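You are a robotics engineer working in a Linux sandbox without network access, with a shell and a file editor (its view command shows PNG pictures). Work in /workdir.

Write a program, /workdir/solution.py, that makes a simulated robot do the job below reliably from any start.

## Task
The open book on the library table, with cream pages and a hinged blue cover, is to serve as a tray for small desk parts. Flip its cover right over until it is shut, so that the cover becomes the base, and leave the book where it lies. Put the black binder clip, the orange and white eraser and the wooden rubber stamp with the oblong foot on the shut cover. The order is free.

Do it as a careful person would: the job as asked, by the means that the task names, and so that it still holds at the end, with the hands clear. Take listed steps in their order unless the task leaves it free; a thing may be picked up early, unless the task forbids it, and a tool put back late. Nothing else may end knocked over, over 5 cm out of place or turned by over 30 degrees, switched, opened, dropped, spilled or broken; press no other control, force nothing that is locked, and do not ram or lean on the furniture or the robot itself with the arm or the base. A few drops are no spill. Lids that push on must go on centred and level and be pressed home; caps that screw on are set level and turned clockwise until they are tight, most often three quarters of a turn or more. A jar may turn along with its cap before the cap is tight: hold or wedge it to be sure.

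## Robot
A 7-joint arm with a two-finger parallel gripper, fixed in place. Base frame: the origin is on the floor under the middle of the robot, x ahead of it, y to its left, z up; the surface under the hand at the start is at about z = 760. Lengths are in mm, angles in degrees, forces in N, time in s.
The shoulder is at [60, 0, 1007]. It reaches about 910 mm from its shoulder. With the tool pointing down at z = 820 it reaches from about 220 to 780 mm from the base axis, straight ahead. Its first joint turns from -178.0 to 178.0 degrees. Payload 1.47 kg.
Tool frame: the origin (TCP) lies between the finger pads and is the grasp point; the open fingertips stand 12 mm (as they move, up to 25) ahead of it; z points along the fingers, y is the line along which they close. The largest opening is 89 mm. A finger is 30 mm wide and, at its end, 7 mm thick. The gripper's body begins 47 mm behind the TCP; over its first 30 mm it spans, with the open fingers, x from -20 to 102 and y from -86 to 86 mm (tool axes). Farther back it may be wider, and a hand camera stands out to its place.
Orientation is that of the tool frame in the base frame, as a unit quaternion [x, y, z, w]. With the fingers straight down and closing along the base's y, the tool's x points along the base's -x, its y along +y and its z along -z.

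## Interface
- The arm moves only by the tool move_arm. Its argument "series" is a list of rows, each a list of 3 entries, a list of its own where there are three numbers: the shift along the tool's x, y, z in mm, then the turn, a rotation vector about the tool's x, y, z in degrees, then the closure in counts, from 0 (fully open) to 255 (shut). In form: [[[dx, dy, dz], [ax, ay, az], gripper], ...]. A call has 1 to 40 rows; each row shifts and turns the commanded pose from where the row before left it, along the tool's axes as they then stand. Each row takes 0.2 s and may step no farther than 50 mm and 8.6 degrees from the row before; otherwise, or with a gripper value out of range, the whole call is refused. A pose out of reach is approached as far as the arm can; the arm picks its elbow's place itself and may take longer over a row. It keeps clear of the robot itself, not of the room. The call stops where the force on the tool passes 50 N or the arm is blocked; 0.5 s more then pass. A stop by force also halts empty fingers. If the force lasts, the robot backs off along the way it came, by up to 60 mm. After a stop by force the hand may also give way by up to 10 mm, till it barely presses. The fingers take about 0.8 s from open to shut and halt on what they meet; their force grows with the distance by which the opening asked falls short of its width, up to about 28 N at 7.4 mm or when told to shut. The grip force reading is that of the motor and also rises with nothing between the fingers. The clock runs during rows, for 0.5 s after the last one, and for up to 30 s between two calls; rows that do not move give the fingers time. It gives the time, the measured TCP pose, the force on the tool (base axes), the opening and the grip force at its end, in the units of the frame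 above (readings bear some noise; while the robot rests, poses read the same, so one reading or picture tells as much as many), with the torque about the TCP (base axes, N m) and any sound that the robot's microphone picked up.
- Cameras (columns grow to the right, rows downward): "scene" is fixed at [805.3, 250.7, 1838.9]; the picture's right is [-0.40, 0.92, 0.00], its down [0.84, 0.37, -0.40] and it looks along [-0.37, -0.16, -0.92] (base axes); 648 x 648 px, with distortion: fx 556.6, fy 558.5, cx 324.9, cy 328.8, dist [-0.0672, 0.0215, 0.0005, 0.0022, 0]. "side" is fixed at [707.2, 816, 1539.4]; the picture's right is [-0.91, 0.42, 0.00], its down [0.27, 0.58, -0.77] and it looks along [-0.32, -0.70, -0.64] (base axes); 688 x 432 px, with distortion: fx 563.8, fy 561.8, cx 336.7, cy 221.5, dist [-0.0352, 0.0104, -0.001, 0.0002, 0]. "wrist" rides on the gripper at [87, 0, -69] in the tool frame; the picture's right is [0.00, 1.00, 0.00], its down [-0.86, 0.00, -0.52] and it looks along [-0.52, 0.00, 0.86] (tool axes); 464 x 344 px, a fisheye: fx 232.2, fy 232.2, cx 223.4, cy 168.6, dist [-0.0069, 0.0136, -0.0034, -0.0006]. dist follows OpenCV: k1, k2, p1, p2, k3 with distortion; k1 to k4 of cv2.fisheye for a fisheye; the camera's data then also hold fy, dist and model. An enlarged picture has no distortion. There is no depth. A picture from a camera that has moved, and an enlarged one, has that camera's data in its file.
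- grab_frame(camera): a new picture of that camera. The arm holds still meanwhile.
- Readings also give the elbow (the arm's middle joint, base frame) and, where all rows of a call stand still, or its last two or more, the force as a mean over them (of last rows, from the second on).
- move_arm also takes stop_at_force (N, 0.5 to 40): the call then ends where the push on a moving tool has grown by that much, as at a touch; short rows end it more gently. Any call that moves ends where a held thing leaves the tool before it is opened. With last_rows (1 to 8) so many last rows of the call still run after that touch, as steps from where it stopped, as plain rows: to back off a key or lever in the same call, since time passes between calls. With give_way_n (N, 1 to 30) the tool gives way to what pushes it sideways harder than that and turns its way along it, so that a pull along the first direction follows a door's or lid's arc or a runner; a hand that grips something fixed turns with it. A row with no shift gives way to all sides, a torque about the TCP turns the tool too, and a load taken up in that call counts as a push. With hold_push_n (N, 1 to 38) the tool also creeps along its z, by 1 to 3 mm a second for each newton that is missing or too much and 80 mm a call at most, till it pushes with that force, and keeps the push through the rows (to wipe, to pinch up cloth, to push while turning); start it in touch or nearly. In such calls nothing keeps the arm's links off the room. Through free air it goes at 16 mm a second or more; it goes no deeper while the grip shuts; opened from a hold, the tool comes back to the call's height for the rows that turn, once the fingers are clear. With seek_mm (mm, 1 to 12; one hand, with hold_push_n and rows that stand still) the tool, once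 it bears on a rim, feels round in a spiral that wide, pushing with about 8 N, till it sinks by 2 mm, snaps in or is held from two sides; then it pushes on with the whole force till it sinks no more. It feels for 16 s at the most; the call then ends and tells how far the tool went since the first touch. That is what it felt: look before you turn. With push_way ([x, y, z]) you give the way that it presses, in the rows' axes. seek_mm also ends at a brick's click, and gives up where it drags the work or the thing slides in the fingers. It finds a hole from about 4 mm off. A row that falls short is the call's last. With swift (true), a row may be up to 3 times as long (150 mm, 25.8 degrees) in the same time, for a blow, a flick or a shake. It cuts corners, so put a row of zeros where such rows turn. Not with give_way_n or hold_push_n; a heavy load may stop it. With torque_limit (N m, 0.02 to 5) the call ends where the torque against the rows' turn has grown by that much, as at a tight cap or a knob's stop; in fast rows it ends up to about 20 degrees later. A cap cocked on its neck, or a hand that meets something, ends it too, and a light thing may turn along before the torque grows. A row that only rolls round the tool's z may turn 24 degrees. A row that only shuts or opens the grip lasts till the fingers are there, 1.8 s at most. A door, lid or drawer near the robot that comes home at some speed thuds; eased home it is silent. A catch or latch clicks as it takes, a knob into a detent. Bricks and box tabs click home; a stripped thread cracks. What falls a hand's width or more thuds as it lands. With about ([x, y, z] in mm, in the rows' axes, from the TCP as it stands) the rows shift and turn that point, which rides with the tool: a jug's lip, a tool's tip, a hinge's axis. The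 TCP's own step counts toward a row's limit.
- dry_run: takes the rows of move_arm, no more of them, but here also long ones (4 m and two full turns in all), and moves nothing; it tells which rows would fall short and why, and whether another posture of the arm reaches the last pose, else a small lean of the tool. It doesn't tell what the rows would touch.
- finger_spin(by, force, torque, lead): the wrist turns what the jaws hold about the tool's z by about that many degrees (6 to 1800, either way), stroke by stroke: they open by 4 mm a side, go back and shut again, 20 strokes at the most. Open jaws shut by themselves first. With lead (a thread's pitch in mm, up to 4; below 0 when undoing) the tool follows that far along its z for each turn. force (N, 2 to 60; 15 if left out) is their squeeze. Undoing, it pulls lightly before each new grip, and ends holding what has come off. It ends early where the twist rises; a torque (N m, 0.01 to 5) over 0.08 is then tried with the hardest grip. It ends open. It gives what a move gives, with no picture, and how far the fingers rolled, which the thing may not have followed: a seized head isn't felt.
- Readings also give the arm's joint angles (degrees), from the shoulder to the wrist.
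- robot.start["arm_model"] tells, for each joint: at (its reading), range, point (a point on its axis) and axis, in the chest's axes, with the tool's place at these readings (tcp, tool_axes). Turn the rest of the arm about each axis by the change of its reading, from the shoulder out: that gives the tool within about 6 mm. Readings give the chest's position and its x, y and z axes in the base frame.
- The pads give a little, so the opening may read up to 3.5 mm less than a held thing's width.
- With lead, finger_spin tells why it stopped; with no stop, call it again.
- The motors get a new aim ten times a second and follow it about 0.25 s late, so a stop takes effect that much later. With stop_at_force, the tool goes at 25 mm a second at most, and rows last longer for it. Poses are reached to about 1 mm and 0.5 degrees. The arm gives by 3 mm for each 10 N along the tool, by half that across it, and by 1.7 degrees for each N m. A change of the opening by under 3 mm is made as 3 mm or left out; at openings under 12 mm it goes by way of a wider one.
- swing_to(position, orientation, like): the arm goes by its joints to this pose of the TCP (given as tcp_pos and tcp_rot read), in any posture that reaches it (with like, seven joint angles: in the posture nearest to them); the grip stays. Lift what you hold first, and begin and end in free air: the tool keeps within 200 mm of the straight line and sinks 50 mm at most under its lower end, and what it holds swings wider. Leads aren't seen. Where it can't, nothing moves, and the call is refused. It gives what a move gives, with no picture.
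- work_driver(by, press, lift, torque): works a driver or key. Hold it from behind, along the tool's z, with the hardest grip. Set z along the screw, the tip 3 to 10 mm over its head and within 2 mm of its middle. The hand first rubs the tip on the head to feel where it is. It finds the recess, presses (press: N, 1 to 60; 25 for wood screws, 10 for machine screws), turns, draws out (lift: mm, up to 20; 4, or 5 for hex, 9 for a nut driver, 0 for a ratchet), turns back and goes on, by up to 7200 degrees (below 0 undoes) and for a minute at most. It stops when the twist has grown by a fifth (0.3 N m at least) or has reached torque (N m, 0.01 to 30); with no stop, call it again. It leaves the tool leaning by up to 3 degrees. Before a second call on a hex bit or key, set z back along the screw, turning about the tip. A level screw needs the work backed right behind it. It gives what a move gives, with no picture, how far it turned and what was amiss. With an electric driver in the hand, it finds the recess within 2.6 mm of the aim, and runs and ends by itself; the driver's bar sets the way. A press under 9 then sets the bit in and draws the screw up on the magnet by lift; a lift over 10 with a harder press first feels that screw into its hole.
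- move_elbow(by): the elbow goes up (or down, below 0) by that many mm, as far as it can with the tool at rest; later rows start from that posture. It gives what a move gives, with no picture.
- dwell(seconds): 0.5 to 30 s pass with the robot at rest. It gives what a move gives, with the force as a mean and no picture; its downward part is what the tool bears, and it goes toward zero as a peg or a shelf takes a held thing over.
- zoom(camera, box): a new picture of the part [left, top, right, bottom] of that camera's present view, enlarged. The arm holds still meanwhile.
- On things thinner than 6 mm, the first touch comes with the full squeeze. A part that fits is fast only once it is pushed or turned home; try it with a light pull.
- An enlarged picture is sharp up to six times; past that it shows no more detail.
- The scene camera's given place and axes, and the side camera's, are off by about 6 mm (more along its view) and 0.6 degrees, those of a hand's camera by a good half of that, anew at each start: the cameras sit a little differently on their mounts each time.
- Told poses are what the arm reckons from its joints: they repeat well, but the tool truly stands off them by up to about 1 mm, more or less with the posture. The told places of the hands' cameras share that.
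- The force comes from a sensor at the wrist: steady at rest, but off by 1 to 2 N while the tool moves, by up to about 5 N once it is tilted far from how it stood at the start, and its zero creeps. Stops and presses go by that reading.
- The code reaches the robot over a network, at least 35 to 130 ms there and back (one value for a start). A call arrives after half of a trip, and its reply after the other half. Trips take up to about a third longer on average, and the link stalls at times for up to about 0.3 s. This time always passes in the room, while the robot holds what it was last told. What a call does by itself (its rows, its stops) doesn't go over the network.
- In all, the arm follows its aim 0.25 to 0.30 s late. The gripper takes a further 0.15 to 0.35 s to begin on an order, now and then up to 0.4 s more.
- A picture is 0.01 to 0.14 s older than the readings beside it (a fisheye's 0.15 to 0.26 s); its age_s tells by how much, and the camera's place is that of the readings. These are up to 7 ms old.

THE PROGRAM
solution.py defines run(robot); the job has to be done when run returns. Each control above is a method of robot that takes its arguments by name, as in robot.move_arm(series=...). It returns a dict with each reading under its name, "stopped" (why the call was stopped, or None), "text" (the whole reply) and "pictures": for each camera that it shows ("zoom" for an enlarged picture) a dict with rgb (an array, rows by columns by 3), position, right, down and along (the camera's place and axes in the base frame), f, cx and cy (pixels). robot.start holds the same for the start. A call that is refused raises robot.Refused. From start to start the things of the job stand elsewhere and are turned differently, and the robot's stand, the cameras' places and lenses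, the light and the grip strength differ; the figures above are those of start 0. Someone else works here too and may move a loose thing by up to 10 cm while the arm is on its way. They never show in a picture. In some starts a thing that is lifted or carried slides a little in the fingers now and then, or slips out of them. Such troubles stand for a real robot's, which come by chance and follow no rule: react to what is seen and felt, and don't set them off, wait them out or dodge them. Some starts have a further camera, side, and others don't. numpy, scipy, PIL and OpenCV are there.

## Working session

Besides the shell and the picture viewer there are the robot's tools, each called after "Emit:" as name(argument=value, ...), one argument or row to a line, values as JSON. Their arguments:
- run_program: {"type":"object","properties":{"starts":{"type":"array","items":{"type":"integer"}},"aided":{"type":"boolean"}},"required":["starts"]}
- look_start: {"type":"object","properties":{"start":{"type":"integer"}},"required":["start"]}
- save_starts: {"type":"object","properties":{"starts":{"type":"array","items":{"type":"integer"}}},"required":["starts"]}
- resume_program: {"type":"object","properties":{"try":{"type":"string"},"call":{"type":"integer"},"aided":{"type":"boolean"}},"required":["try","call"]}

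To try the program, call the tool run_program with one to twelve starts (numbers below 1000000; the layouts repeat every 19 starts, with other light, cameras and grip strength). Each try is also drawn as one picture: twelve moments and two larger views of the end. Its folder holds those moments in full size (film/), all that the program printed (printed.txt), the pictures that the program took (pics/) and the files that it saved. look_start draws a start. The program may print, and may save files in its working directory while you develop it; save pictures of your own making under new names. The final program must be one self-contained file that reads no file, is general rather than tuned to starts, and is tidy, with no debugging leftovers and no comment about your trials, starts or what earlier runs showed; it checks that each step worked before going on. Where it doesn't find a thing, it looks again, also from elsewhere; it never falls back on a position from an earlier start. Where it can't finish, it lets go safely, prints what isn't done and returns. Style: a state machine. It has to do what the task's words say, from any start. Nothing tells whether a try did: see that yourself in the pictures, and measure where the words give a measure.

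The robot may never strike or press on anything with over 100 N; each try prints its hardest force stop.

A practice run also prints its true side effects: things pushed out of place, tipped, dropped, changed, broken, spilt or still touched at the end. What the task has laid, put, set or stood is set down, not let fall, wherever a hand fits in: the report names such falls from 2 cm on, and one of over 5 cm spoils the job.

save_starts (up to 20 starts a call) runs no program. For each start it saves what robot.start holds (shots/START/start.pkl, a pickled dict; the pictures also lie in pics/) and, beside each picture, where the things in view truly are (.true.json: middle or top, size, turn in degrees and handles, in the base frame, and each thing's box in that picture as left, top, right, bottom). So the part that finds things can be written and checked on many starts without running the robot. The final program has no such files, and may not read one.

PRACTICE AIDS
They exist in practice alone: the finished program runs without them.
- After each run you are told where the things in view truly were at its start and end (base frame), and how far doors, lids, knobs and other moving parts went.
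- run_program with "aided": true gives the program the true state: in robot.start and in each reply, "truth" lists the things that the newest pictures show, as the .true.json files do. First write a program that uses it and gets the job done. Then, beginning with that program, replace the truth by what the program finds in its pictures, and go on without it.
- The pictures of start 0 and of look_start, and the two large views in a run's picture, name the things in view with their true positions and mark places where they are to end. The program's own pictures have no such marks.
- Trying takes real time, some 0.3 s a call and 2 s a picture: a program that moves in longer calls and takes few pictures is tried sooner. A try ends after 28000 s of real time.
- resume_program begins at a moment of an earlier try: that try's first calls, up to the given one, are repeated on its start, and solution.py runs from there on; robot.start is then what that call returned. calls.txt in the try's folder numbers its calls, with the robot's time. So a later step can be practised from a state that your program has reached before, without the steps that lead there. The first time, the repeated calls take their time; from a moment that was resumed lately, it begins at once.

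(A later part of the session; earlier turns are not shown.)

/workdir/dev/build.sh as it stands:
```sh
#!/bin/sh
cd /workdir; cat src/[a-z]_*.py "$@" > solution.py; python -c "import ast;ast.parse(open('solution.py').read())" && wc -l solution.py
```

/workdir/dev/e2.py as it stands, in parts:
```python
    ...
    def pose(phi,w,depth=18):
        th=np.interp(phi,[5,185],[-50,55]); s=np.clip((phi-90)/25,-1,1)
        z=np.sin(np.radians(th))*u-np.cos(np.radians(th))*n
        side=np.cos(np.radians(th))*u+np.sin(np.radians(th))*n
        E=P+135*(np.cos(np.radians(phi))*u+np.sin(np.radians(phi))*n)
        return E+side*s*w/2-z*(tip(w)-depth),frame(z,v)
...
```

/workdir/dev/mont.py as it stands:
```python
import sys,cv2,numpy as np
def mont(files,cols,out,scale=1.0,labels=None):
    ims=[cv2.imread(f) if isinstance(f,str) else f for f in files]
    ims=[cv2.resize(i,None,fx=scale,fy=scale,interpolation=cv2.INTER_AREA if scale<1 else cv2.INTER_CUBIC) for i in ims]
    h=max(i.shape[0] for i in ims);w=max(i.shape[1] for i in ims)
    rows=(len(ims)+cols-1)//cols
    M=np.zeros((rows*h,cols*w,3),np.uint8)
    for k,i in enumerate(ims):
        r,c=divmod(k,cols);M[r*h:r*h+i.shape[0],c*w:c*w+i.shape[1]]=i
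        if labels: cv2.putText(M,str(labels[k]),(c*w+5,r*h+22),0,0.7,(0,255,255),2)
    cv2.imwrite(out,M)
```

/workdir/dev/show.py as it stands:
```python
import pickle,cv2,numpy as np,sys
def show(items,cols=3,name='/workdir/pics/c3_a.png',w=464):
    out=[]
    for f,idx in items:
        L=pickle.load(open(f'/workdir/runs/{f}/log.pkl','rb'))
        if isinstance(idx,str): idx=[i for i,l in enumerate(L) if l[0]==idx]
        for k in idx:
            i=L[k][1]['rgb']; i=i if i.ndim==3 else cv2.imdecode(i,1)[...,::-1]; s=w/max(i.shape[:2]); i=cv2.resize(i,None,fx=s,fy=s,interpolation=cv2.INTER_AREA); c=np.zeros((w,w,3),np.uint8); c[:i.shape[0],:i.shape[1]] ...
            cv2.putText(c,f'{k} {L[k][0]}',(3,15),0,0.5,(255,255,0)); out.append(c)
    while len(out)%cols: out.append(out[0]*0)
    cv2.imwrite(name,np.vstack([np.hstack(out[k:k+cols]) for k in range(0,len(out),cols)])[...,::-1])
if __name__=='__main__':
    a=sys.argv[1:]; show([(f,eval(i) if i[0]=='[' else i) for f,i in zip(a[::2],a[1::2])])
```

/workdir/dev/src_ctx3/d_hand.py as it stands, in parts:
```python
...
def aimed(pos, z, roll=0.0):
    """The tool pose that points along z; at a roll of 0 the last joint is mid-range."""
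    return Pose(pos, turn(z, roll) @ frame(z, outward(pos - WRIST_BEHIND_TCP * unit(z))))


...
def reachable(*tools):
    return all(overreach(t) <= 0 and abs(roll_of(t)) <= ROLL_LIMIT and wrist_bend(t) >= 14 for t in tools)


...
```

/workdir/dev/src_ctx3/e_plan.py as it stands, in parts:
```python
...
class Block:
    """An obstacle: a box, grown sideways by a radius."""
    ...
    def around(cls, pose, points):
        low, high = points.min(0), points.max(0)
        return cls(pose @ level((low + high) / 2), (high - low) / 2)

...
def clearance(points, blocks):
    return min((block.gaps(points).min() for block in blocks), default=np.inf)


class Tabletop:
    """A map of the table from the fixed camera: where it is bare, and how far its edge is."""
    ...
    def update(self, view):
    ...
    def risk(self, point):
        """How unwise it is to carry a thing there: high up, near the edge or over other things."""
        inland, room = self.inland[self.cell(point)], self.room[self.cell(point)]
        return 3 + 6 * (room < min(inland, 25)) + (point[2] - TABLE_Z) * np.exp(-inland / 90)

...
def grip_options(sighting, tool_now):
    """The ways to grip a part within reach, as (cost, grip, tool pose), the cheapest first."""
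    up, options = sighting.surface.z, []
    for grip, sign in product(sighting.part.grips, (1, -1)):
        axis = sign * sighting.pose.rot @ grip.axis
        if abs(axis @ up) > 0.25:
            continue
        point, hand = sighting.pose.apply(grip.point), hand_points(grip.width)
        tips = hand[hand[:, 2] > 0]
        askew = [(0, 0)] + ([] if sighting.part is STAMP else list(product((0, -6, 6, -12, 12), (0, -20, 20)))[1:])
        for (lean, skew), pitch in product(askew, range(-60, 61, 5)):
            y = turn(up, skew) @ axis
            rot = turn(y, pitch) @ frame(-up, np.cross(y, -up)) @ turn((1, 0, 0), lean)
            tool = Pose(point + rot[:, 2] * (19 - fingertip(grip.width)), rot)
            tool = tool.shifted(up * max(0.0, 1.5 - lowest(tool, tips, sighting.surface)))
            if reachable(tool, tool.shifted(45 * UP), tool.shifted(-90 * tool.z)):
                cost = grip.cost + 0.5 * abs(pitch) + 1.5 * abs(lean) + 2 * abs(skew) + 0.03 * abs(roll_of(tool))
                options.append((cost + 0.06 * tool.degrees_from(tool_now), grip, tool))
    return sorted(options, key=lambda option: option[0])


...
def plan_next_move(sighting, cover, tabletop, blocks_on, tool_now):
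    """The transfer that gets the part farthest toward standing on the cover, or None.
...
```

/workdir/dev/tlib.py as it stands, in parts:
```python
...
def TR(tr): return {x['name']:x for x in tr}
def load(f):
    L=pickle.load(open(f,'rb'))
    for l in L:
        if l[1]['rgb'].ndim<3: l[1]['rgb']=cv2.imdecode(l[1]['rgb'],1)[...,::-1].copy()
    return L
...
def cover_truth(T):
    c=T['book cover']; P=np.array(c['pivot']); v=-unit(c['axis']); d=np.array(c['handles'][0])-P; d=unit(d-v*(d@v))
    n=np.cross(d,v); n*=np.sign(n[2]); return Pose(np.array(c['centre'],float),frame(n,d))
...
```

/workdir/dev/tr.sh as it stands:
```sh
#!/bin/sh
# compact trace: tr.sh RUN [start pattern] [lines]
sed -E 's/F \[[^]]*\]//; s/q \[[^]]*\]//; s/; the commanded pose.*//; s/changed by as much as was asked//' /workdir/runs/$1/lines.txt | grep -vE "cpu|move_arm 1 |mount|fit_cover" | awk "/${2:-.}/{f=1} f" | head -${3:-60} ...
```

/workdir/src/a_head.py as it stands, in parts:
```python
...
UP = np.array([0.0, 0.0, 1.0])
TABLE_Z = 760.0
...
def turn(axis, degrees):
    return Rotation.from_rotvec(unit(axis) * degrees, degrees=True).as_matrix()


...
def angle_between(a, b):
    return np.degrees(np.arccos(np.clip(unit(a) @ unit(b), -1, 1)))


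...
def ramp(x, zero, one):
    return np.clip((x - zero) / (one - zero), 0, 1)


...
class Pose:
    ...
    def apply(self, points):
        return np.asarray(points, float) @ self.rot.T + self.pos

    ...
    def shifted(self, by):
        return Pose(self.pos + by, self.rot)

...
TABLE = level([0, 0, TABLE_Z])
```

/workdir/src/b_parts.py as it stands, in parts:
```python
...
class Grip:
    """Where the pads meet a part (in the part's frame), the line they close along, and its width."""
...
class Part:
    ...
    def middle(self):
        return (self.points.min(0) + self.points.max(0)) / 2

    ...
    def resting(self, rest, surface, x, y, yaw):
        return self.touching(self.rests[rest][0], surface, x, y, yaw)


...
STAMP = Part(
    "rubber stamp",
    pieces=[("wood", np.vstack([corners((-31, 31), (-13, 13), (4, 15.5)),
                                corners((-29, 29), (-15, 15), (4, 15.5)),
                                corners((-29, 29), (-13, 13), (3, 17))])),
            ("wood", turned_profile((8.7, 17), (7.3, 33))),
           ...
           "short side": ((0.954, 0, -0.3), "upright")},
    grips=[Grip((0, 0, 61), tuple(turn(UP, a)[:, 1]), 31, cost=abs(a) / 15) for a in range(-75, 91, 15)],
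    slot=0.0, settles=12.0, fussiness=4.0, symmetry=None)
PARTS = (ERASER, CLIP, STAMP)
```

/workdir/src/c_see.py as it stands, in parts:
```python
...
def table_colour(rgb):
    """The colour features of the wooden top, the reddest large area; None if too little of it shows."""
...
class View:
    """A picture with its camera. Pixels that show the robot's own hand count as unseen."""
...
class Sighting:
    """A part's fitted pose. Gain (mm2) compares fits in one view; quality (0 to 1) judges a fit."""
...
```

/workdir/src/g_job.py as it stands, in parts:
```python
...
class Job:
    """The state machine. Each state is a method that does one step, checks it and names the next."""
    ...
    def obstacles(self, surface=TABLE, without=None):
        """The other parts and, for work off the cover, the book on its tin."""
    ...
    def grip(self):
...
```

Emit:
run_program(
  starts=[38,39,40,41,42,43],
  aided=true,
)

```text
start 38: the program ran to its end; ended at 269 s after 160 calls; force stops 0; side effects: none; picture: runs/018_start38/film.png
truly, at the start (base frame, mm): book cover middle [390.0, 375.0, 883.0], turned to 185.0 degrees (shut 0.0, open 185.0); binder clip middle [745.0, -38.0, 768.0], turned -167.0 degrees; eraser middle [626.0, -43.0, 766.0], turned -17.0 degrees; rubber stamp middle [763.0, -211.0, 799.0], turned 118.0 degrees
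truly, at the end (base frame, mm): book cover middle [486.0, 279.0, 882.0], turned to -0.0 degrees (shut 0.0, open 185.0); binder clip middle [449.0, 240.0, 902.0], turned 45.0 degrees; eraser middle [528.0, 317.0, 878.0], turned -46.0 degrees; rubber stamp middle [500.0, 293.0, 919.0], turned 131.0 degrees; book middle [482.0, 280.0, 869.0], turned -46.0 degrees; lid middle [443.0, 267.0, 847.0], turned -45.0 degrees; biscuit tin middle [443.0, 267.0, 802.0], turned -45.0 degrees
truly, parts that move: book cover turns from 0 (shut) to 185 (open) degrees: 185 at the start, -0 to 185 on the way, -0 at the end; kitchen scale tare button slides from 0 (shut) to 2 (open) mm: -0 at the start, -0 to -0 on the way, -0 at the end
drop eraser row 15/19 at [529.0, 322.0, 897.0] yaw -45 -> [624.0, 264.0, 766.0] yaw -33.0 tilt 0
CARRY: the part slipped out of the fingers
drop binder row 4/20 at [722.0, 133.0, 801.0] yaw -68 -> [734.0, 49.0, 768.0] yaw 263.0 tilt 0
CARRY: the part slipped out of the fingers
drop rubber row 2/25 at [772.0, -112.0, 798.0] yaw -61 -> [757.0, -214.0, 799.0] yaw 123.0 tilt 0
CARRY: the part slipped out of the fingers
Done: the book is shut, with all three parts on it.
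pr fb ca sh in fp ai ai gr ca re in fp ai ai gr ca se in fp ai ai gr ca re in fp ai ai gr ca se in fp ai ai gr ca re in fp ai ai gr ca se in

start 39: the program ran to its end; ended at 255 s after 152 calls; force stops 0; side effects: eraser was let fall 2 cm into its place; picture: runs/018_start39/film.png
truly, at the start (base frame, mm): book cover middle [354.0, 481.0, 883.0], turned to 185.0 degrees (shut 0.0, open 185.0); binder clip middle [738.0, -7.0, 768.0], turned 64.0 degrees; eraser middle [486.0, 114.0, 766.0], turned -164.0 degrees; rubber stamp middle [521.0, 260.0, 799.0], turned 23.0 degrees
truly, at the end (base frame, mm): book cover middle [451.0, 385.0, 882.0], turned to -0.0 degrees (shut 0.0, open 185.0); binder clip middle [415.0, 347.0, 901.0], turned 45.0 degrees; eraser middle [494.0, 433.0, 877.0], turned 139.0 degrees; rubber stamp middle [461.0, 389.0, 921.0], turned 134.0 degrees; book middle [446.0, 386.0, 869.0], turned -46.0 degrees; lid middle [408.0, 373.0, 847.0], turned -45.0 degrees; biscuit tin middle [408.0, 373.0, 802.0], turned -45.0 degrees
truly, parts that move: book cover turns from 0 (shut) to 185 (open) degrees: 185 at the start, -0 to 185 on the way, -0 at the end; left table drawer slides from 0 (shut) to 281 (open) mm: 0 at the start, 0 to 0 on the way, 0 at the end; kitchen scale tare button slides from 0 (shut) to 2 (open) mm: -0 at the start, -0 to -0 on the way, -0 at the end
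drop eraser row 18/19 at [495.0, 427.0, 898.0] yaw 135 -> [493.0, 433.0, 877.0] yaw 139.0 tilt 12
CARRY: the part slipped out of the fingers
drop binder row 9/22 at [618.0, 265.0, 809.0] yaw 141 -> [662.0, 220.0, 768.0] yaw 132.0 tilt 0
CARRY: the part slipped out of the fingers
drop rubber row 12/25 at [521.0, 351.0, 905.0] yaw -90 -> [668.0, 185.0, 776.0] yaw -118.0 tilt 89
CARRY: the part slipped out of the fingers
Done: the book is shut, with all three parts on it.
pr fb ca sh in fp ai ai gr ca re in fp ai ai gr ca re in fp ai ai gr ca se in fp ai ai gr ca re in fp ai ai gr ca se fp ai ai gr ca se in

start 40: the program ran to its end; ended at 348 s after 220 calls; force stops 0; side effects: none; picture: runs/018_start40/film.png
truly, at the start (base frame, mm): book cover middle [425.0, 410.0, 883.0], turned to 185.0 degrees (shut 0.0, open 185.0); binder clip middle [717.0, -58.0, 768.0], turned -149.0 degrees; eraser middle [561.0, 173.0, 766.0], turned 66.0 degrees; rubber stamp middle [840.0, 44.0, 799.0], turned -12.0 degrees
truly, at the end (base frame, mm): book cover middle [522.0, 314.0, 882.0], turned to -0.0 degrees (shut 0.0, open 185.0); binder clip middle [485.0, 279.0, 901.0], turned -134.0 degrees; eraser middle [561.0, 356.0, 878.0], turned -16.0 degrees; rubber stamp middle [529.0, 319.0, 921.0], turned -44.0 degrees; book middle [517.0, 316.0, 869.0], turned -45.0 degrees; lid middle [479.0, 302.0, 847.0], turned -45.0 degrees; biscuit tin middle [479.0, 302.0, 802.0], turned -45.0 degrees
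truly, parts that move: book cover turns from 0 (shut) to 185 (open) degrees: 185 at the start, -0 to 185 on the way, -0 at the end; kitchen scale tare button slides from 0 (shut) to 2 (open) mm: -0 at the start, -0 to -0 on the way, -0 at the end; kettle switch turns from 0 (shut) to 14 (open) degrees: 0 at the start, 0 to 0 on the way, 0 at the end
drop eraser row 9/29 at [571.0, 184.0, 821.0] yaw 62 -> [556.0, 173.0, 766.0] yaw 55.0 tilt 0
CARRY: the part slipped out of the fingers
drop binder row 15/20 at [527.0, 273.0, 912.0] yaw -47 -> [644.0, 202.0, 768.0] yaw -65.0 tilt 0
CARRY: the part slipped out of the fingers
drop rubber row 14/20 at [580.0, 295.0, 897.0] yaw 139 -> [701.0, 317.0, 776.0] yaw -56.0 tilt 89
CARRY: the part slipped out of the fingers
GRIP: the rubber stamp was not between the fingers
Done: the book is shut, with all three parts on it.
pr fb ca sh in fp ai ai gr ca re in fp ai ai gr ca se in fp ai ai gr ca re in fp ai ai gr ca se in fp ai ai gr ca re in fp ai ai gr fp ai ai gr ca se fp ai fp ai fp ai ai gr ca se fp ai ai gr ca se in

start 41: the program ran to its end; ended at 243 s after 168 calls; force stops 0; side effects: stamp was dropped, not set down; rubber stamp was let fall 6 cm into its place; picture: runs/018_start41/film.png
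truly, at the start (base frame, mm): book cover middle [319.0, 445.0, 883.0], turned to 185.0 degrees (shut 0.0, open 185.0); binder clip middle [502.0, 216.0, 768.0], turned -28.0 degrees; eraser middle [743.0, 45.0, 766.0], turned 152.0 degrees; rubber stamp middle [665.0, -10.0, 799.0], turned -15.0 degrees; lid middle [373.0, 337.0, 848.0], turned -45.0 degrees; book middle [411.0, 351.0, 870.0], turned -45.0 degrees
truly, at the end (base frame, mm): book cover middle [416.0, 349.0, 882.0], turned to -0.0 degrees (shut 0.0, open 185.0); binder clip middle [404.0, 321.0, 896.0], turned -129.0 degrees; eraser middle [456.0, 390.0, 878.0], turned 134.0 degrees; rubber stamp middle [513.0, 339.0, 782.0], turned 135.0 degrees; book middle [411.0, 350.0, 869.0], turned -46.0 degrees; lid middle [373.0, 337.0, 847.0], turned -45.0 degrees; biscuit tin middle [373.0, 337.0, 802.0], turned -45.0 degrees
truly, parts that move: book cover turns from 0 (shut) to 185 (open) degrees: 185 at the start, -0 to 185 on the way, -0 at the end; kitchen scale tare button slides from 0 (shut) to 2 (open) mm: -0 at the start, -0 to -0 on the way, -0 at the end; kettle switch turns from 0 (shut) to 14 (open) degrees: 0 at the start, 0 to 0 on the way, 0 at the end
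drop eraser row 14/21 at [512.0, 328.0, 897.0] yaw 137 -> [538.0, 289.0, 766.0] yaw 121.0 tilt 0
CARRY: the part slipped out of the fingers
drop binder row 25/27 at [382.0, 315.0, 918.0] yaw -46 -> [404.0, 321.0, 896.0] yaw -39.0 tilt 12
CARRY: the part slipped out of the fingers
drop rubber row 12/21 at [545.0, 303.0, 856.0] yaw 142 -> [513.0, 339.0, 782.0] yaw 135.0 tilt 108
CARRY: the part slipped out of the fingers
AIM: no way to take the rubber stamp where it lies
AIM: no way to take the rubber stamp where it lies
AIM: no way to take the rubber stamp where it lies
AIM: no way to take the rubber stamp where it lies
Not done: the rubber stamp is not on the cover
pr fb ca sh in fp ai ai gr ca re in fp ai ai gr ca se in fp ai ai gr ca re in fp ai ai gr ca re in fp ai re in fp ai re in fp ai re in fp ai re in fp in

start 42: the program ran to its end; ended at 234 s after 137 calls; force stops 0; side effects: binder clip was let fall 3 cm into its place; picture: runs/018_start42/film.png
truly, at the start (base frame, mm): book cover middle [354.0, 410.0, 883.0], turned to 185.0 degrees (shut 0.0, open 185.0); binder clip middle [660.0, 148.0, 768.0], turned -168.0 degrees; eraser middle [671.0, -49.0, 766.0], turned -98.0 degrees; rubber stamp middle [816.0, -1.0, 799.0], turned 6.0 degrees
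truly, at the end (base frame, mm): book cover middle [451.0, 314.0, 882.0], turned to -0.0 degrees (shut 0.0, open 185.0); binder clip middle [422.0, 282.0, 900.0], turned 47.0 degrees; eraser middle [491.0, 356.0, 878.0], turned 134.0 degrees; rubber stamp middle [477.0, 322.0, 917.0], turned -43.0 degrees; book middle [446.0, 315.0, 869.0], turned -46.0 degrees; lid middle [408.0, 302.0, 847.0], turned -45.0 degrees; biscuit tin middle [408.0, 302.0, 802.0], turned -45.0 degrees
truly, parts that move: book cover turns from 0 (shut) to 185 (open) degrees: 185 at the start, -0 to 185 on the way, -0 at the end; kitchen scale tare button slides from 0 (shut) to 2 (open) mm: -0 at the start, -0 to -0 on the way, -0 at the end; kettle switch turns from 0 (shut) to 14 (open) degrees: 0 at the start, 0 to 0 on the way, 0 at the end
drop eraser row 29/35 at [686.0, -19.0, 800.0] yaw -104 -> [673.0, -48.0, 766.0] yaw -98.0 tilt 0
CARRY: the part slipped out of the fingers
CARRY: the part slipped out of the fingers
drop binder row 34/35 at [418.0, 279.0, 918.0] yaw 134 -> [422.0, 282.0, 900.0] yaw 137.0 tilt 12
CARRY: the part slipped out of the fingers
drop rubber row 21/22 at [454.0, 317.0, 906.0] yaw -45 -> [475.0, 319.0, 919.0] yaw -43.0 tilt 7
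CARRY: the part slipped out of the fingers
Done: the book is shut, with all three parts on it.
pr fb ca sh in fp ai ai gr ca re in fp ai ai gr ca re in fp ai ai gr ca se in fp ai ai gr ca re in fp ai ai gr ca re in

start 43: the program ran to its end; ended at 376 s after 223 calls; force stops 0; side effects: rubber stamp was let fall 5 cm into its place; picture: runs/018_start43/film.png
truly, at the start (base frame, mm): book cover middle [354.0, 410.0, 883.0], turned to 185.0 degrees (shut 0.0, open 185.0); binder clip middle [568.0, -36.0, 768.0], turned -38.0 degrees; eraser middle [662.0, 45.0, 766.0], turned 142.0 degrees; rubber stamp middle [870.0, -92.0, 799.0], turned 1.0 degrees; book middle [446.0, 316.0, 870.0], turned -45.0 degrees; lid middle [408.0, 302.0, 848.0], turned -45.0 degrees; biscuit tin middle [408.0, 302.0, 802.0], turned -45.0 degrees
truly, at the end (base frame, mm): book cover middle [451.0, 314.0, 882.0], turned to -0.0 degrees (shut 0.0, open 185.0); binder clip middle [413.0, 277.0, 902.0], turned -135.0 degrees; eraser middle [490.0, 356.0, 878.0], turned 134.0 degrees; rubber stamp middle [841.0, 61.0, 798.0], turned -14.0 degrees; book middle [447.0, 315.0, 869.0], turned -46.0 degrees; lid middle [408.0, 302.0, 847.0], turned -45.0 degrees; biscuit tin middle [408.0, 302.0, 802.0], turned -45.0 degrees
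truly, parts that move: book cover turns from 0 (shut) to 185 (open) degrees: 185 at the start, -0 to 185 on the way, -0 at the end; left table drawer slides from 0 (shut) to 281 (open) mm: 0 at the start, 0 to 0 on the way, 0 at the end; kitchen scale tare button slides from 0 (shut) to 2 (open) mm: -0 at the start, -0 to -0 on the way, -0 at the end; middle table drawer slides from 0 (shut) to 281 (open) mm: 0 at the start, 0 to 0 on the way, 0 at the end; kettle switch turns from 0 (shut) to 14 (open) degrees: 0 at the start, 0 to 0 on the way, 0 at the end; kettle lid turns from 0 (shut) to 82 (open) degrees: -0 at the start, -0 to -0 on the way, -0 at the end
drop eraser row 2/18 at [669.0, 139.0, 807.0] yaw 140 -> [644.0, 22.0, 766.0] yaw 140.0 tilt 180
CARRY: the part slipped out of the fingers
drop binder row 16/23 at [472.0, 260.0, 911.0] yaw -35 -> [582.0, 206.0, 768.0] yaw -22.0 tilt 0
CARRY: the part slipped out of the fingers
drop rubber row 9/26 at [713.0, 144.0, 809.0] yaw 161 -> [841.0, 61.0, 798.0] yaw -14.0 tilt 77
CARRY: the part slipped out of the fingers
Not done: the rubber stamp is not on the cover
pr fb ca sh in fp ai ai gr ca re in fp ai ai gr ca se fp ai ai gr ca se fp ai ai gr ca se in fp ai ai gr ca re in fp ai ai gr ca se in fp ai ai gr ca re in fp in
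```

```bash
cd /workdir; grep -E ">> (find_part|aim) rubber|fit rubber" runs/018_start41/lines.txt | sed -n '8,16p' | cut -c1-200;  grep -E ">> (find_part|aim) rubber|fit rubber" runs/018_start43/lines.txt | sed -n '5,30p' | cut -c1-170; grep -E ">> insp" runs/018_start42/lines.txt | tail -1
```

```text
   fit rubber stamp upright q0.41 [826.8, 94.8, 799.0] [('uprigh', 159), ('label ', 134), ('short ', 57)] ('err', [313.8, -244.2, 17.0], 'tilt', 108)
   fit rubber stamp short side q0.84 [514.1, 339.6, 782.6] [('short ', 2259), ('label ', 79), ('label ', -155)] ('err', [1.1, 0.6, 0.6], 'tilt', 108)
>> aim rubber stamp call 123 pic 53
   fit rubber stamp short side q0.19 [534.7, 323.5, 885.4] [('short ', -282), ('uprigh', -1021), ('label ', -1196)] ('err', [21.7, -15.5, 103.4], 'tilt', 108)
>> find_part rubber stamp call 129 pic 56
   fit rubber stamp short side q0.57 [514.1, 340.0, 782.6] [('short ', 699), ('uprigh', 52), ('label ', -193)] ('err', [1.1, 1.0, 0.6], 'tilt', 108)
   fit rubber stamp short side q0.84 [513.9, 340.3, 782.6] [('short ', 2288), ('label ', 131), ('label ', -120)] ('err', [0.9, 1.3, 0.6], 'tilt', 108)
>> aim rubber stamp call 135 pic 60
   fit rubber stamp label up q0.17 [488.3, 355.0, 884.2] [('label ', -469), ('label ', -469), ('short ', -625)] ('err', [-24.7, 16.0, 102.2], 'tilt', 108)
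>> aim rubber stamp call 165 pic 66
>> find_part rubber stamp call 181 pic 71
   fit rubber stamp label down q0.44 [842.4, 73.0, 775.7] [('label ', 1698), ('short ', 1548), ('uprigh', 1398)] ('err', [1.4, 12.0, -22.3], 'tilt', 77)
   fit rubber stamp label down q0.43 [841.9, 72.5, 775.7] [('label ', 1711), ('short ', 1577), ('uprigh', 1426)] ('err', [0.9, 11.5, -22.3], 'tilt', 77)
   fit rubber stamp upright q0.41 [850.0, 61.9, 799.0] [('uprigh', 1616), ('short ', 1574), ('label ', 1513)] ('err', [9.0, 0.9, 1.0], 'tilt', 77)
   fit rubber stamp upright q0.42 [850.0, 61.5, 799.0] [('uprigh', 1633), ('short ', 1576), ('label ', 1525)] ('err', [9.0, 0.5, 1.0], 'tilt', 77)
   fit rubber stamp upright q0.35 [855.2, 65.4, 799.0] [('uprigh', 1823), ('label ', 1748), ('short ', 1086)] ('err', [14.2, 4.4, 1.0], 'tilt', 77)
   fit rubber stamp upright q0.36 [853.2, 61.7, 799.0] [('uprigh', 1860), ('label ', 1751), ('short ', 1087)] ('err', [12.2, 0.7, 1.0], 'tilt', 77)
   fit rubber stamp label down q0.40 [834.9, 63.4, 775.7] [('label ', 2032), ('uprigh', 1820), ('short ', 1640)] ('err', [-6.1, 2.4, -22.3], 'tilt', 77)
   fit rubber stamp label down q0.40 [834.3, 64.5, 775.7] [('label ', 1787), ('uprigh', 1584), ('short ', 1446)] ('err', [-6.7, 3.5, -22.3], 'tilt', 77)
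   fit rubber stamp label down q0.42 [840.2, 71.5, 775.7] [('label ', 1702), ('short ', 1600), ('uprigh', 1484)] ('err', [-0.8, 10.5, -22.3], 'tilt', 77)
   fit rubber stamp label down q0.44 [841.6, 72.1, 775.7] [('label ', 1729), ('short ', 1611), ('uprigh', 1427)] ('err', [0.6, 11.1, -22.3], 'tilt', 77)
   fit rubber stamp upright q0.33 [852.6, 62.4, 799.0] [('uprigh', 1836), ('label ', 1770), ('short ', 1141)] ('err', [11.6, 1.4, 1.0], 'tilt', 77)
   fit rubber stamp upright q0.33 [851.8, 61.9, 799.0] [('uprigh', 1797), ('label ', 1757), ('short ', 1102)] ('err', [10.8, 0.9, 1.0], 'tilt', 77)
>> inspect call 132 pic 54
```

```bash
cd /workdir; python dev/show.py 018_start41 "[51,52,59]" 018_start43 "[71,72,69]" 018_start42 "[54,55]"; tail -8 runs/018_start42/lines.txt | cut -c1-200
```

```text
   call 134 swing_to 0 231.9 [443.5, 320.9, 1109.1] F [0.4, 0.5, 0.5] w 88.8 q [42, 5, -3, 88, 0, 87, 0]  
   call 135 move_arm 5 233.6 [418.6, 288.9, 1134.7] F [0.5, 0.2, 0.4] w 88.8 q [42, -12, -3, 106, -1, 74, 0]  
   fit_cover cover 0.94 [0.3, 0.5, 0.1] [0.3, 1.5, 0.2]
   fit rubber stamp upright q0.89 [478.3, 322.7, 916.0] [('uprigh', 1962), ('short ', 1048), ('label ', 807)] ('err', [1.3, 0.7, -1.0], 'tilt', 12)
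   fit binder clip upright q0.92 [422.9, 281.9, 899.7] [('uprigh', 964), ('back', 635), ('left s', 394)] ('err', [0.9, -0.1, -0.3], 'tilt', 12)
   fit eraser upright q0.89 [492.8, 356.6, 875.6] [('uprigh', 1540), ('left s', 1289), ('sleeve', 326)] ('err', [1.8, 0.6, -2.4], 'tilt', 12)
   cpu 1.0
   cover err [0.3, 1.5, 0.2] shut True mount [-0.0, 0.1, 4.3, -0.2, -0.0, -0.0] tin ([410.1, 302.0, 847.2], 97) ['binder clip', 'rubber stamp', 'eraser']
```

View /workdir/pics/c3_a.png

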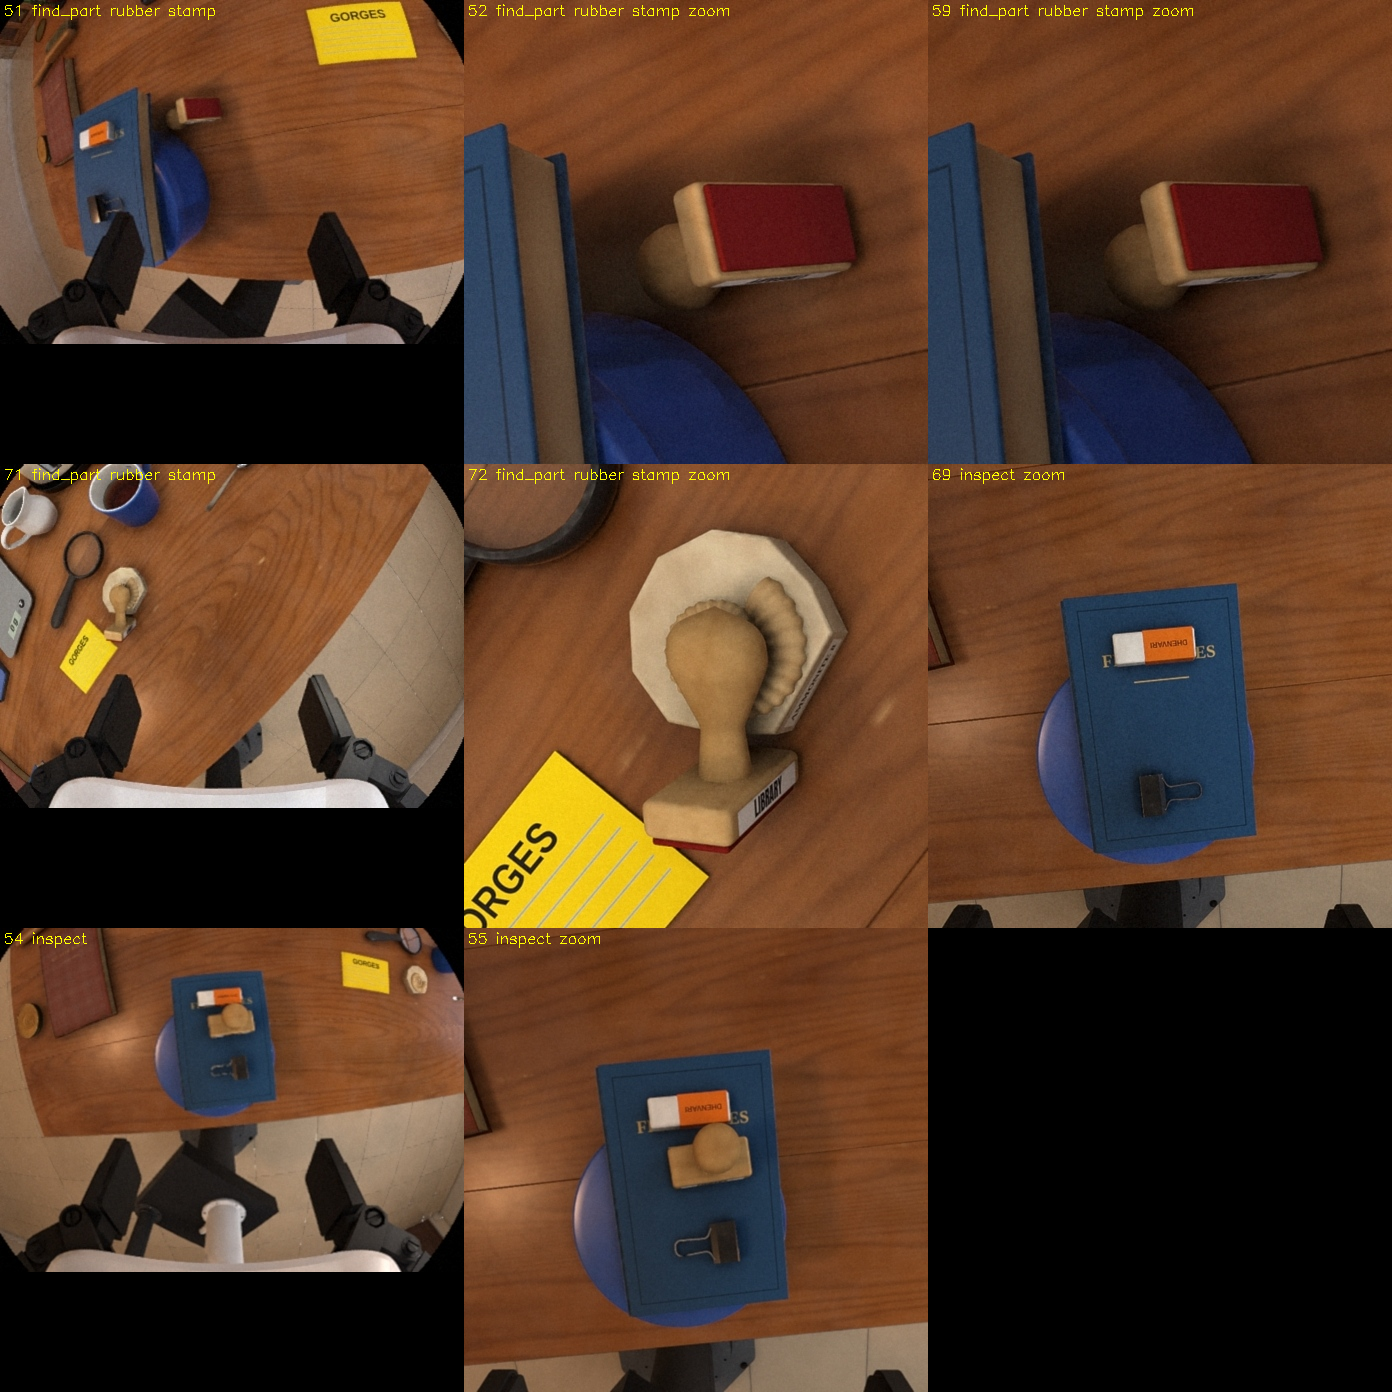

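```bash
cd /workdir; cat > dev/sub.py <<'E'
def sub(f, a, b):
    f='/workdir/src/'+f; s = open(f).read(); assert s.count(a) == 1, (f, a, s.count(a))
    open(f, 'w').write(s.replace(a, b))
E
cd dev; python - <<'E'
from sub import sub
sub('b_parts.py', '''    grips=[Grip((0, 0, 61), tuple(turn(UP, a)[:, 1]), 31, cost=abs(a) / 15) for a in range(-75, 91, 15)],
''', '''    grips=[*(Grip((0, 0, 61), tuple(turn(UP, a)[:, 1]), 31, cost=abs(a) / 15) for a in range(-75, 91, 15)),
           Grip((16, 0, 10), (0, 1, 0), 30, cost=50), Grip((0, 0, 10), (1, 0, 0), 62, cost=50)],
''')
sub('e_plan.py', '''        return 3 + 6 * (room < min(inland, 25)) + (point[2] - TABLE_Z) * np.exp(-inland / 90)''',
'''        return 3 + 10 * (room < inland) * ramp(room, 80, 20) + (point[2] - TABLE_Z) * np.exp(-inland / 90)''')
sub('e_plan.py', '''    up, options = sighting.surface.z, []
''', '''    up, options = sighting.surface.z, []
    body = [Block.around(sighting.pose, points) for _, points in sighting.part.pieces]
''')
sub('e_plan.py', '''        tips = hand[hand[:, 2] > 0]
''', '''        tips, palm = hand[hand[:, 2] > 0], hand[np.abs(hand[:, 2] + 50) < 20]
''')
sub('e_plan.py', '''            if reachable(tool, tool.shifted(45 * UP), tool.shifted(-90 * tool.z)):
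''', '''            if (reachable(tool, tool.shifted(45 * UP), tool.shifted(-90 * tool.z))
                    and clearance(tool.apply(palm), body) > 0):
''')
E
cat > t19.py <<'E'
from tlib import *
# planner coverage: random rests/places on the table near the book and elsewhere
import types
rng=np.random.default_rng(int(sys.argv[1]) if len(sys.argv)>1 else 0)
L=load('/workdir/runs/018_start41/log.pkl')
sc=[l for l in L if l[0]=='scene']; tt=Tabletop()
for l in sc: tt.update(View(l[1],table_colour(l[1]['rgb'])))
T=TR([l for l in L if l[0]=='inspect zoom'][0][2]); cover=cover_truth(T)
job=Job.__new__(Job); job.seen={}; job.cover=cover; job.shut=True; job.tin=(np.array([373,337,847.]),100.)
tool=aimed(np.array([550,100,950.]),-UP)
def plan(s): return plan_next_move(s,cover,tt,lambda su: job.obstacles(su,without=s.part),tool)
s=Sighting(STAMP,'short side',TABLE,STAMP.resting('short side',TABLE,514,340,0),0,0)
for yaw in range(0,360,30):
    s=Sighting(STAMP,'short side',TABLE,STAMP.resting('short side',TABLE,514,340,yaw),0,0); t0=time.time(); t=plan(s)
    print(yaw,(s.pose.apply([0,0,61])-s.middle).round(), t and (t.width,round(angle_between(t.grip.z,-UP)),t.target.rest,t.target.middle.round()),round(time.time()-t0,1))
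E
python t19.py
```

```text
0 [-21.   0.  -7.] (30, 20, 'short side', array([550., 270., 783.])) 0.3
30 [-18. -10.  -7.] None 0.2
60 [-10. -18.  -7.] None 0.2
90 [  0. -21.  -7.] None 0.4
120 [ 10. -18.  -7.] (31, 39, 'upright', array([550., 270., 802.])) 0.7
150 [ 18. -10.  -7.] (31, 30, 'upright', array([550., 270., 804.])) 0.4
180 [21.  0. -7.] (31, 20, 'short side', array([550., 270., 783.])) 0.3
210 [18. 10. -7.] None 0.2
240 [10. 18. -7.] None 0.2
270 [ 0. 21. -7.] None 0.4
300 [-10.  18.  -7.] (30, 15, 'short side', array([550., 270., 783.])) 0.5
330 [-18.  10.  -7.] (30, 20, 'short side', array([550., 270., 783.])) 0.5
```

```bash
cd /workdir; sed -i 's/^FROM = .*/FROM = 0.75/; s/^SEED = .*/SEED = 1/' dev/x2.py; sed -i 's/^ON_COVER = .*/ON_COVER = 1.0/' dev/x1.py; dev/build.sh dev/hook.py dev/x1.py
```

```text
1649 solution.py
```

Emit:
run_program(
  starts=[44,45,46],
  aided=true,
)

```text
start 44: the program ran to its end; ended at 330 s after 183 calls; force stops 0; side effects: none; picture: runs/019_start44/film.png
truly, at the start (base frame, mm): book cover middle [354.0, 339.0, 883.0], turned to 185.0 degrees (shut 0.0, open 185.0); binder clip middle [636.0, -169.0, 768.0], turned 1.0 degrees; eraser middle [591.0, -10.0, 766.0], turned -33.0 degrees; rubber stamp middle [803.0, -107.0, 799.0], turned -69.0 degrees; book middle [446.0, 245.0, 870.0], turned -45.0 degrees; lid middle [408.0, 231.0, 848.0], turned -45.0 degrees; biscuit tin middle [408.0, 231.0, 802.0], turned -45.0 degrees
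truly, at the end (base frame, mm): book cover middle [451.0, 244.0, 882.0], turned to -0.0 degrees (shut 0.0, open 185.0); binder clip middle [412.0, 206.0, 902.0], turned -134.0 degrees; eraser middle [482.0, 284.0, 880.0], turned -7.0 degrees; rubber stamp middle [449.0, 238.0, 924.0], turned -45.0 degrees; book middle [446.0, 245.0, 869.0], turned -46.0 degrees; lid middle [408.0, 231.0, 847.0], turned -45.0 degrees; biscuit tin middle [408.0, 231.0, 802.0], turned -45.0 degrees
truly, parts that move: book cover turns from 0 (shut) to 185 (open) degrees: 185 at the start, -0 to 185 on the way, -0 at the end; kitchen scale tare button slides from 0 (shut) to 2 (open) mm: -0 at the start, -0 to -0 on the way, -0 at the end; desk lamp switch slides from 0 (shut) to 2 (open) mm: -0 at the start, -0 to -0 on the way, -0 at the end; kettle switch turns from 0 (shut) to 14 (open) degrees: 0 at the start, 0 to 0 on the way, 0 at the end
{'eraser': ('left side', True), 'binder clip': ('back', True), 'rubber stamp': ('label up', True)}
GRIP: the binder clip was not between the fingers
cannot lay rubber stamp
Done: the book is shut, with all three parts on it.
pr fb ca sh in fp ai ai gr ca se in fp ai ai gr ca se in fp ai ai fp ai ai gr fp ai fp ai fp ai ai gr ca se fp ai ai gr ca se in fp ai ai gr ca se in

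start 45: the program ran to its end; ended at 422 s after 267 calls; force stops 0; side effects: none; picture: runs/019_start45/film.png
truly, at the start (base frame, mm): book cover middle [354.0, 410.0, 883.0], turned to 185.0 degrees (shut 0.0, open 185.0); binder clip middle [508.0, 40.0, 768.0], turned -175.0 degrees; eraser middle [806.0, 7.0, 766.0], turned 87.0 degrees; rubber stamp middle [706.0, -139.0, 799.0], turned -104.0 degrees; book middle [446.0, 316.0, 870.0], turned -45.0 degrees; lid middle [408.0, 302.0, 848.0], turned -45.0 degrees
truly, at the end (base frame, mm): book cover middle [451.0, 314.0, 882.0], turned to -0.0 degrees (shut 0.0, open 185.0); binder clip middle [413.0, 276.0, 902.0], turned -135.0 degrees; eraser middle [491.0, 356.0, 878.0], turned 136.0 degrees; rubber stamp middle [468.0, 332.0, 894.0], turned 28.0 degrees; book middle [447.0, 315.0, 869.0], turned -46.0 degrees; lid middle [408.0, 302.0, 847.0], turned -45.0 degrees; biscuit tin middle [408.0, 302.0, 802.0], turned -45.0 degrees
truly, parts that move: book cover turns from 0 (shut) to 185 (open) degrees: 185 at the start, -0 to 185 on the way, -0 at the end; kitchen scale tare button slides from 0 (shut) to 2 (open) mm: -0 at the start, -0 to -0 on the way, -0 at the end; kettle switch turns from 0 (shut) to 14 (open) degrees: 0 at the start, 0 to 0 on the way, 0 at the end
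{'eraser': ('right side', True), 'binder clip': ('back', True), 'rubber stamp': ('label down', True)}
cannot lay eraser
GRIP: the binder clip was not between the fingers
AIM: no way to take the rubber stamp where it lies
AIM: no way to take the rubber stamp where it lies
AIM: no way to take the rubber stamp where it lies
AIM: no way to take the rubber stamp where it lies
Not done: the rubber stamp is not on the cover
pr fb ca sh in fp ai ai gr ca se in fp ai ai gr ca se in fp ai fp ai fp ai ai gr fp ai ai gr ca se fp ai ai gr ca se in fp ai ai gr ca se in fp ai re in fp ai re in fp ai re in fp ai re in fp in

start 46: the program ran to its end; ended at 420 s after 259 calls; force stops 0; side effects: binder clip tipped; picture: runs/019_start46/film.png
truly, at the start (base frame, mm): book cover middle [319.0, 446.0, 883.0], turned to 185.0 degrees (shut 0.0, open 185.0); binder clip middle [705.0, -6.0, 768.0], turned -41.0 degrees; eraser middle [582.0, 270.0, 766.0], turned -112.0 degrees; rubber stamp middle [586.0, -81.0, 799.0], turned 128.0 degrees; lid middle [373.0, 337.0, 848.0], turned -45.0 degrees; book middle [411.0, 351.0, 870.0], turned -45.0 degrees
truly, at the end (base frame, mm): book cover middle [416.0, 350.0, 882.0], turned to -0.0 degrees (shut 0.0, open 185.0); binder clip middle [376.0, 312.0, 896.0], turned 46.0 degrees; eraser middle [455.0, 390.0, 878.0], turned 135.0 degrees; rubber stamp middle [421.0, 353.0, 898.0], turned 32.0 degrees; book middle [411.0, 351.0, 869.0], turned -46.0 degrees; lid middle [373.0, 337.0, 847.0], turned -45.0 degrees; biscuit tin middle [373.0, 337.0, 802.0], turned -45.0 degrees
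truly, parts that move: book cover turns from 0 (shut) to 185 (open) degrees: 185 at the start, -0 to 185 on the way, -0 at the end; kitchen scale tare button slides from 0 (shut) to 2 (open) mm: -0 at the start, -0 to -0 on the way, -0 at the end; kettle switch turns from 0 (shut) to 14 (open) degrees: 0 at the start, 0 to 0 on the way, 0 at the end
{'eraser': ('right side', True), 'binder clip': ('back', True), 'rubber stamp': ('label up', True)}
cannot lay eraser
AIM: no way to take the rubber stamp where it lies
AIM: no way to take the rubber stamp where it lies
AIM: no way to take the rubber stamp where it lies
AIM: no way to take the rubber stamp where it lies
Not done: the rubber stamp is not on the cover
pr fb ca sh in fp ai ai gr ca se in fp ai ai gr ca se in fp ai ai ai gr ca se fp ai ai gr ca se in fp ai ai gr ca se in fp ai re in fp ai ai re in fp ai ai re in fp ai ai re in fp in
```

```bash
cd /workdir; dev/tr.sh 019_start44 "find_part binder" 70 | grep -v "   call" | head -36 | cut -c1-170; echo; dev/tr.sh 019_start45 "find_part binder" 70 | grep -v "   call" | head -26 | cut -c1-170
```

```text
>> find_part binder clip call 50 pic 22
   fit binder clip upright q0.87 [636.0, -169.2, 768.0] [('uprigh', 884)] ('err', [-0.0, -0.2, 0.0], 'tilt', 0)
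>> aim binder clip call 54 pic 24
   fit binder clip upright q0.91 [636.7, -168.4, 768.0] [('uprigh', 949)] ('err', [0.7, 0.6, 0.0], 'tilt', 0)
   plan w 32 60 tilt 10 roll -103 79 over -119 -> back [-0.0, 33.6, 27.4]
>> aim binder clip call 58 pic 26
   plan w 32 60 tilt 10 roll -103 79 over -118 -> back [0.0, 33.6, 27.4]
>> grip binder clip call 60 pic 26
>> carry binder clip call 63 pic 27
>> set_down binder clip call 64 pic 27
>> inspect call 68 pic 27
   fit eraser upright q0.90 [481.1, 285.0, 879.2] [('uprigh', 1513), ('left s', 1131), ('sleeve', 482)] ('err', [0.1, 1.0, -0.8], 'tilt', 12)
   fit binder clip back q0.82 [435.5, 224.6, 916.9] [('back', 435), ('uprigh', 253), ('left s', 239)] ('err', [6.5, -2.4, 2.9], 'tilt', 90)
   fit eraser left side q0.92 [481.6, 284.4, 882.9] [('left s', 1391), ('uprigh', 1344), ('bare e', 259)] ('err', [0.6, 0.4, 2.9], 'tilt', 12)
   fit binder clip back q0.77 [422.9, 229.8, 912.6] [('back', 554), ('uprigh', 547), ('left s', 445)] ('err', [-6.1, 2.8, -1.4], 'tilt', 90)
   fit eraser upright q0.87 [481.1, 284.2, 880.5] [('uprigh', 1371), ('left s', 951), ('sleeve', 765)] ('err', [0.1, 0.2, 0.5], 'tilt', 12)
   fit binder clip back q0.60 [435.5, 221.2, 913.8] [('back', 281), ('left s', 131), ('uprigh', 122)] ('err', [6.5, -5.8, -0.2], 'tilt', 90)
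   fit eraser upright q0.93 [481.4, 284.6, 881.9] [('uprigh', 1567), ('left s', 1015), ('sleeve', 356)] ('err', [0.4, 0.6, 1.9], 'tilt', 12)
   fit binder clip back q0.80 [427.7, 227.8, 915.1] [('back', 430), ('left s', 325), ('uprigh', 180)] ('err', [-1.3, 0.8, 1.1], 'tilt', 90)
>> find_part binder clip call 82 pic 36
   fit binder clip back q0.74 [435.0, 223.7, 917.1] [('back', 423), ('left s', 338), ('uprigh', 176)] ('err', [6.0, -3.3, 3.1], 'tilt', 90)
>> aim binder clip call 85 pic 38
   fit binder clip upright q0.63 [402.7, 231.9, 905.5] [('uprigh', 402), ('back', 365), ('left s', 199)] ('err', [-26.3, 4.9, -8.5], 'tilt', 90)
   plan w 32 60 tilt 27 roll 49 -99 over -139 -> upright [600.0, 130.0, 16.5]
>> aim binder clip call 89 pic 40
   fit binder clip back q0.30 [469.2, 439.5, 881.1] [('back', 469), ('uprigh', 413), ('left s', 319)] ('err', [40.2, 212.5, -32.9], 'tilt', 90)
   fit binder clip upright q0.16 [369.1, 140.8, 925.0] [('uprigh', 955), ('left s', 907), ('back', 903)] ('err', [-59.9, -86.2, 11.0], 'tilt', 90)
   plan w 32 60 tilt 14 roll 48 72 over -186 -> upright [-0.0, 56.0, 8.0]
>> find_part binder clip call 94 pic 43
   fit binder clip back q0.83 [438.0, 224.0, 916.4] [('back', 441), ('left s', 327), ('uprigh', 204)] ('err', [9.0, -3.0, 2.4], 'tilt', 90)
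>> aim binder clip call 97 pic 45
   fit binder clip upright q0.63 [430.1, 219.1, 901.2] [('uprigh', 705), ('back', 687), ('left s', 658)] ('err', [1.1, -7.9, -12.8], 'tilt', 90)
   plan w 32 60 tilt 27 roll 60 -100 over -159 -> upright [600.0, 130.0, 16.5]
>> aim binder clip call 101 pic 47
   plan w 32 60 tilt 24 roll 65 -99 over -155 -> upright [600.0, 130.0, 16.5]
>> grip binder clip call 103 pic 47

>> find_part binder clip call 50 pic 22
   fit binder clip upright q0.88 [507.4, 40.9, 768.0] [('uprigh', 831)] ('err', [-0.6, 0.9, 0.0], 'tilt', 0)
>> aim binder clip call 53 pic 24
   fit binder clip upright q0.91 [508.0, 41.5, 768.0] [('uprigh', 928)] ('err', [-0.0, 1.5, 0.0], 'tilt', 0)
   plan w 32 60 tilt 10 roll 86 -77 over -260 -> back [-0.0, 33.6, 27.4]
>> aim binder clip call 57 pic 26
   plan w 32 60 tilt 10 roll 86 -77 over -260 -> back [-0.0, 33.6, 27.4]
>> grip binder clip call 59 pic 26
>> carry binder clip call 62 pic 27
>> set_down binder clip call 63 pic 27
>> inspect call 67 pic 27
   fit eraser upright q0.91 [489.8, 355.4, 877.8] [('uprigh', 1576), ('left s', 1265), ('sleeve', 320)] ('err', [-0.2, 1.4, -0.2], 'tilt', 12)
   fit binder clip back q0.75 [433.0, 284.2, 916.3] [('back', 358), ('left s', 260), ('uprigh', 148)] ('err', [-1.0, 0.2, 2.3], 'tilt', 93)
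   fit eraser upright q0.90 [490.1, 355.8, 877.6] [('uprigh', 1522), ('left s', 1178), ('sleeve', 509)] ('err', [0.1, 1.8, -0.4], 'tilt', 12)
   fit binder clip back q0.80 [430.0, 288.8, 913.8] [('back', 407), ('left s', 312), ('uprigh', 251)] ('err', [-4.0, 4.8, -0.2], 'tilt', 93)
   fit eraser upright q0.88 [489.7, 354.7, 879.5] [('uprigh', 1385), ('left s', 1009), ('bare e', 423)] ('err', [-0.3, 0.7, 1.5], 'tilt', 12)
   fit binder clip upright q0.61 [267.8, 299.8, 926.0] [('uprigh', 631), ('back', 612), ('left s', 477)] ('err', [-166.2, 15.8, 12.0], 'tilt', 93)
   fit binder clip back q0.54 [432.8, 283.6, 915.9] [('back', 246), ('left s', 122), ('uprigh', 86)] ('err', [-1.2, -0.4, 1.9], 'tilt', 93)
   fit binder clip left side q0.31 [441.7, 412.5, 892.6] [('left s', 122), ('back', 116), ('uprigh', 0)] ('err', [7.7, 128.5, -21.4], 'tilt', 93)
   fit eraser upright q0.95 [490.0, 355.5, 883.1] [('uprigh', 1582), ('left s', 983), ('sleeve', 364)] ('err', [0.0, 1.5, 5.1], 'tilt', 12)
   fit binder clip back q0.74 [432.0, 280.5, 916.8] [('back', 343), ('left s', 260), ('uprigh', 139)] ('err', [-2.0, -3.5, 2.8], 'tilt', 93)
>> find_part binder clip call 81 pic 36
   fit binder clip back q0.80 [432.8, 291.7, 913.1] [('back', 428), ('left s', 327), ('uprigh', 196)] ('err', [-1.2, 7.7, -0.9], 'tilt', 93)
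>> aim binder clip call 84 pic 38
   fit binder clip left side q0.16 [349.4, 327.2, 917.7] [('left s', 993), ('uprigh', 846), ('back', 824)] ('err', [-84.6, 43.2, 3.7], 'tilt', 93)
   fit binder clip back q0.52 [433.1, 288.2, 913.3] [('back', 351), ('uprigh', 235), ('left s', 16)] ('err', [-0.9, 4.2, -0.7], 'tilt', 93)
```

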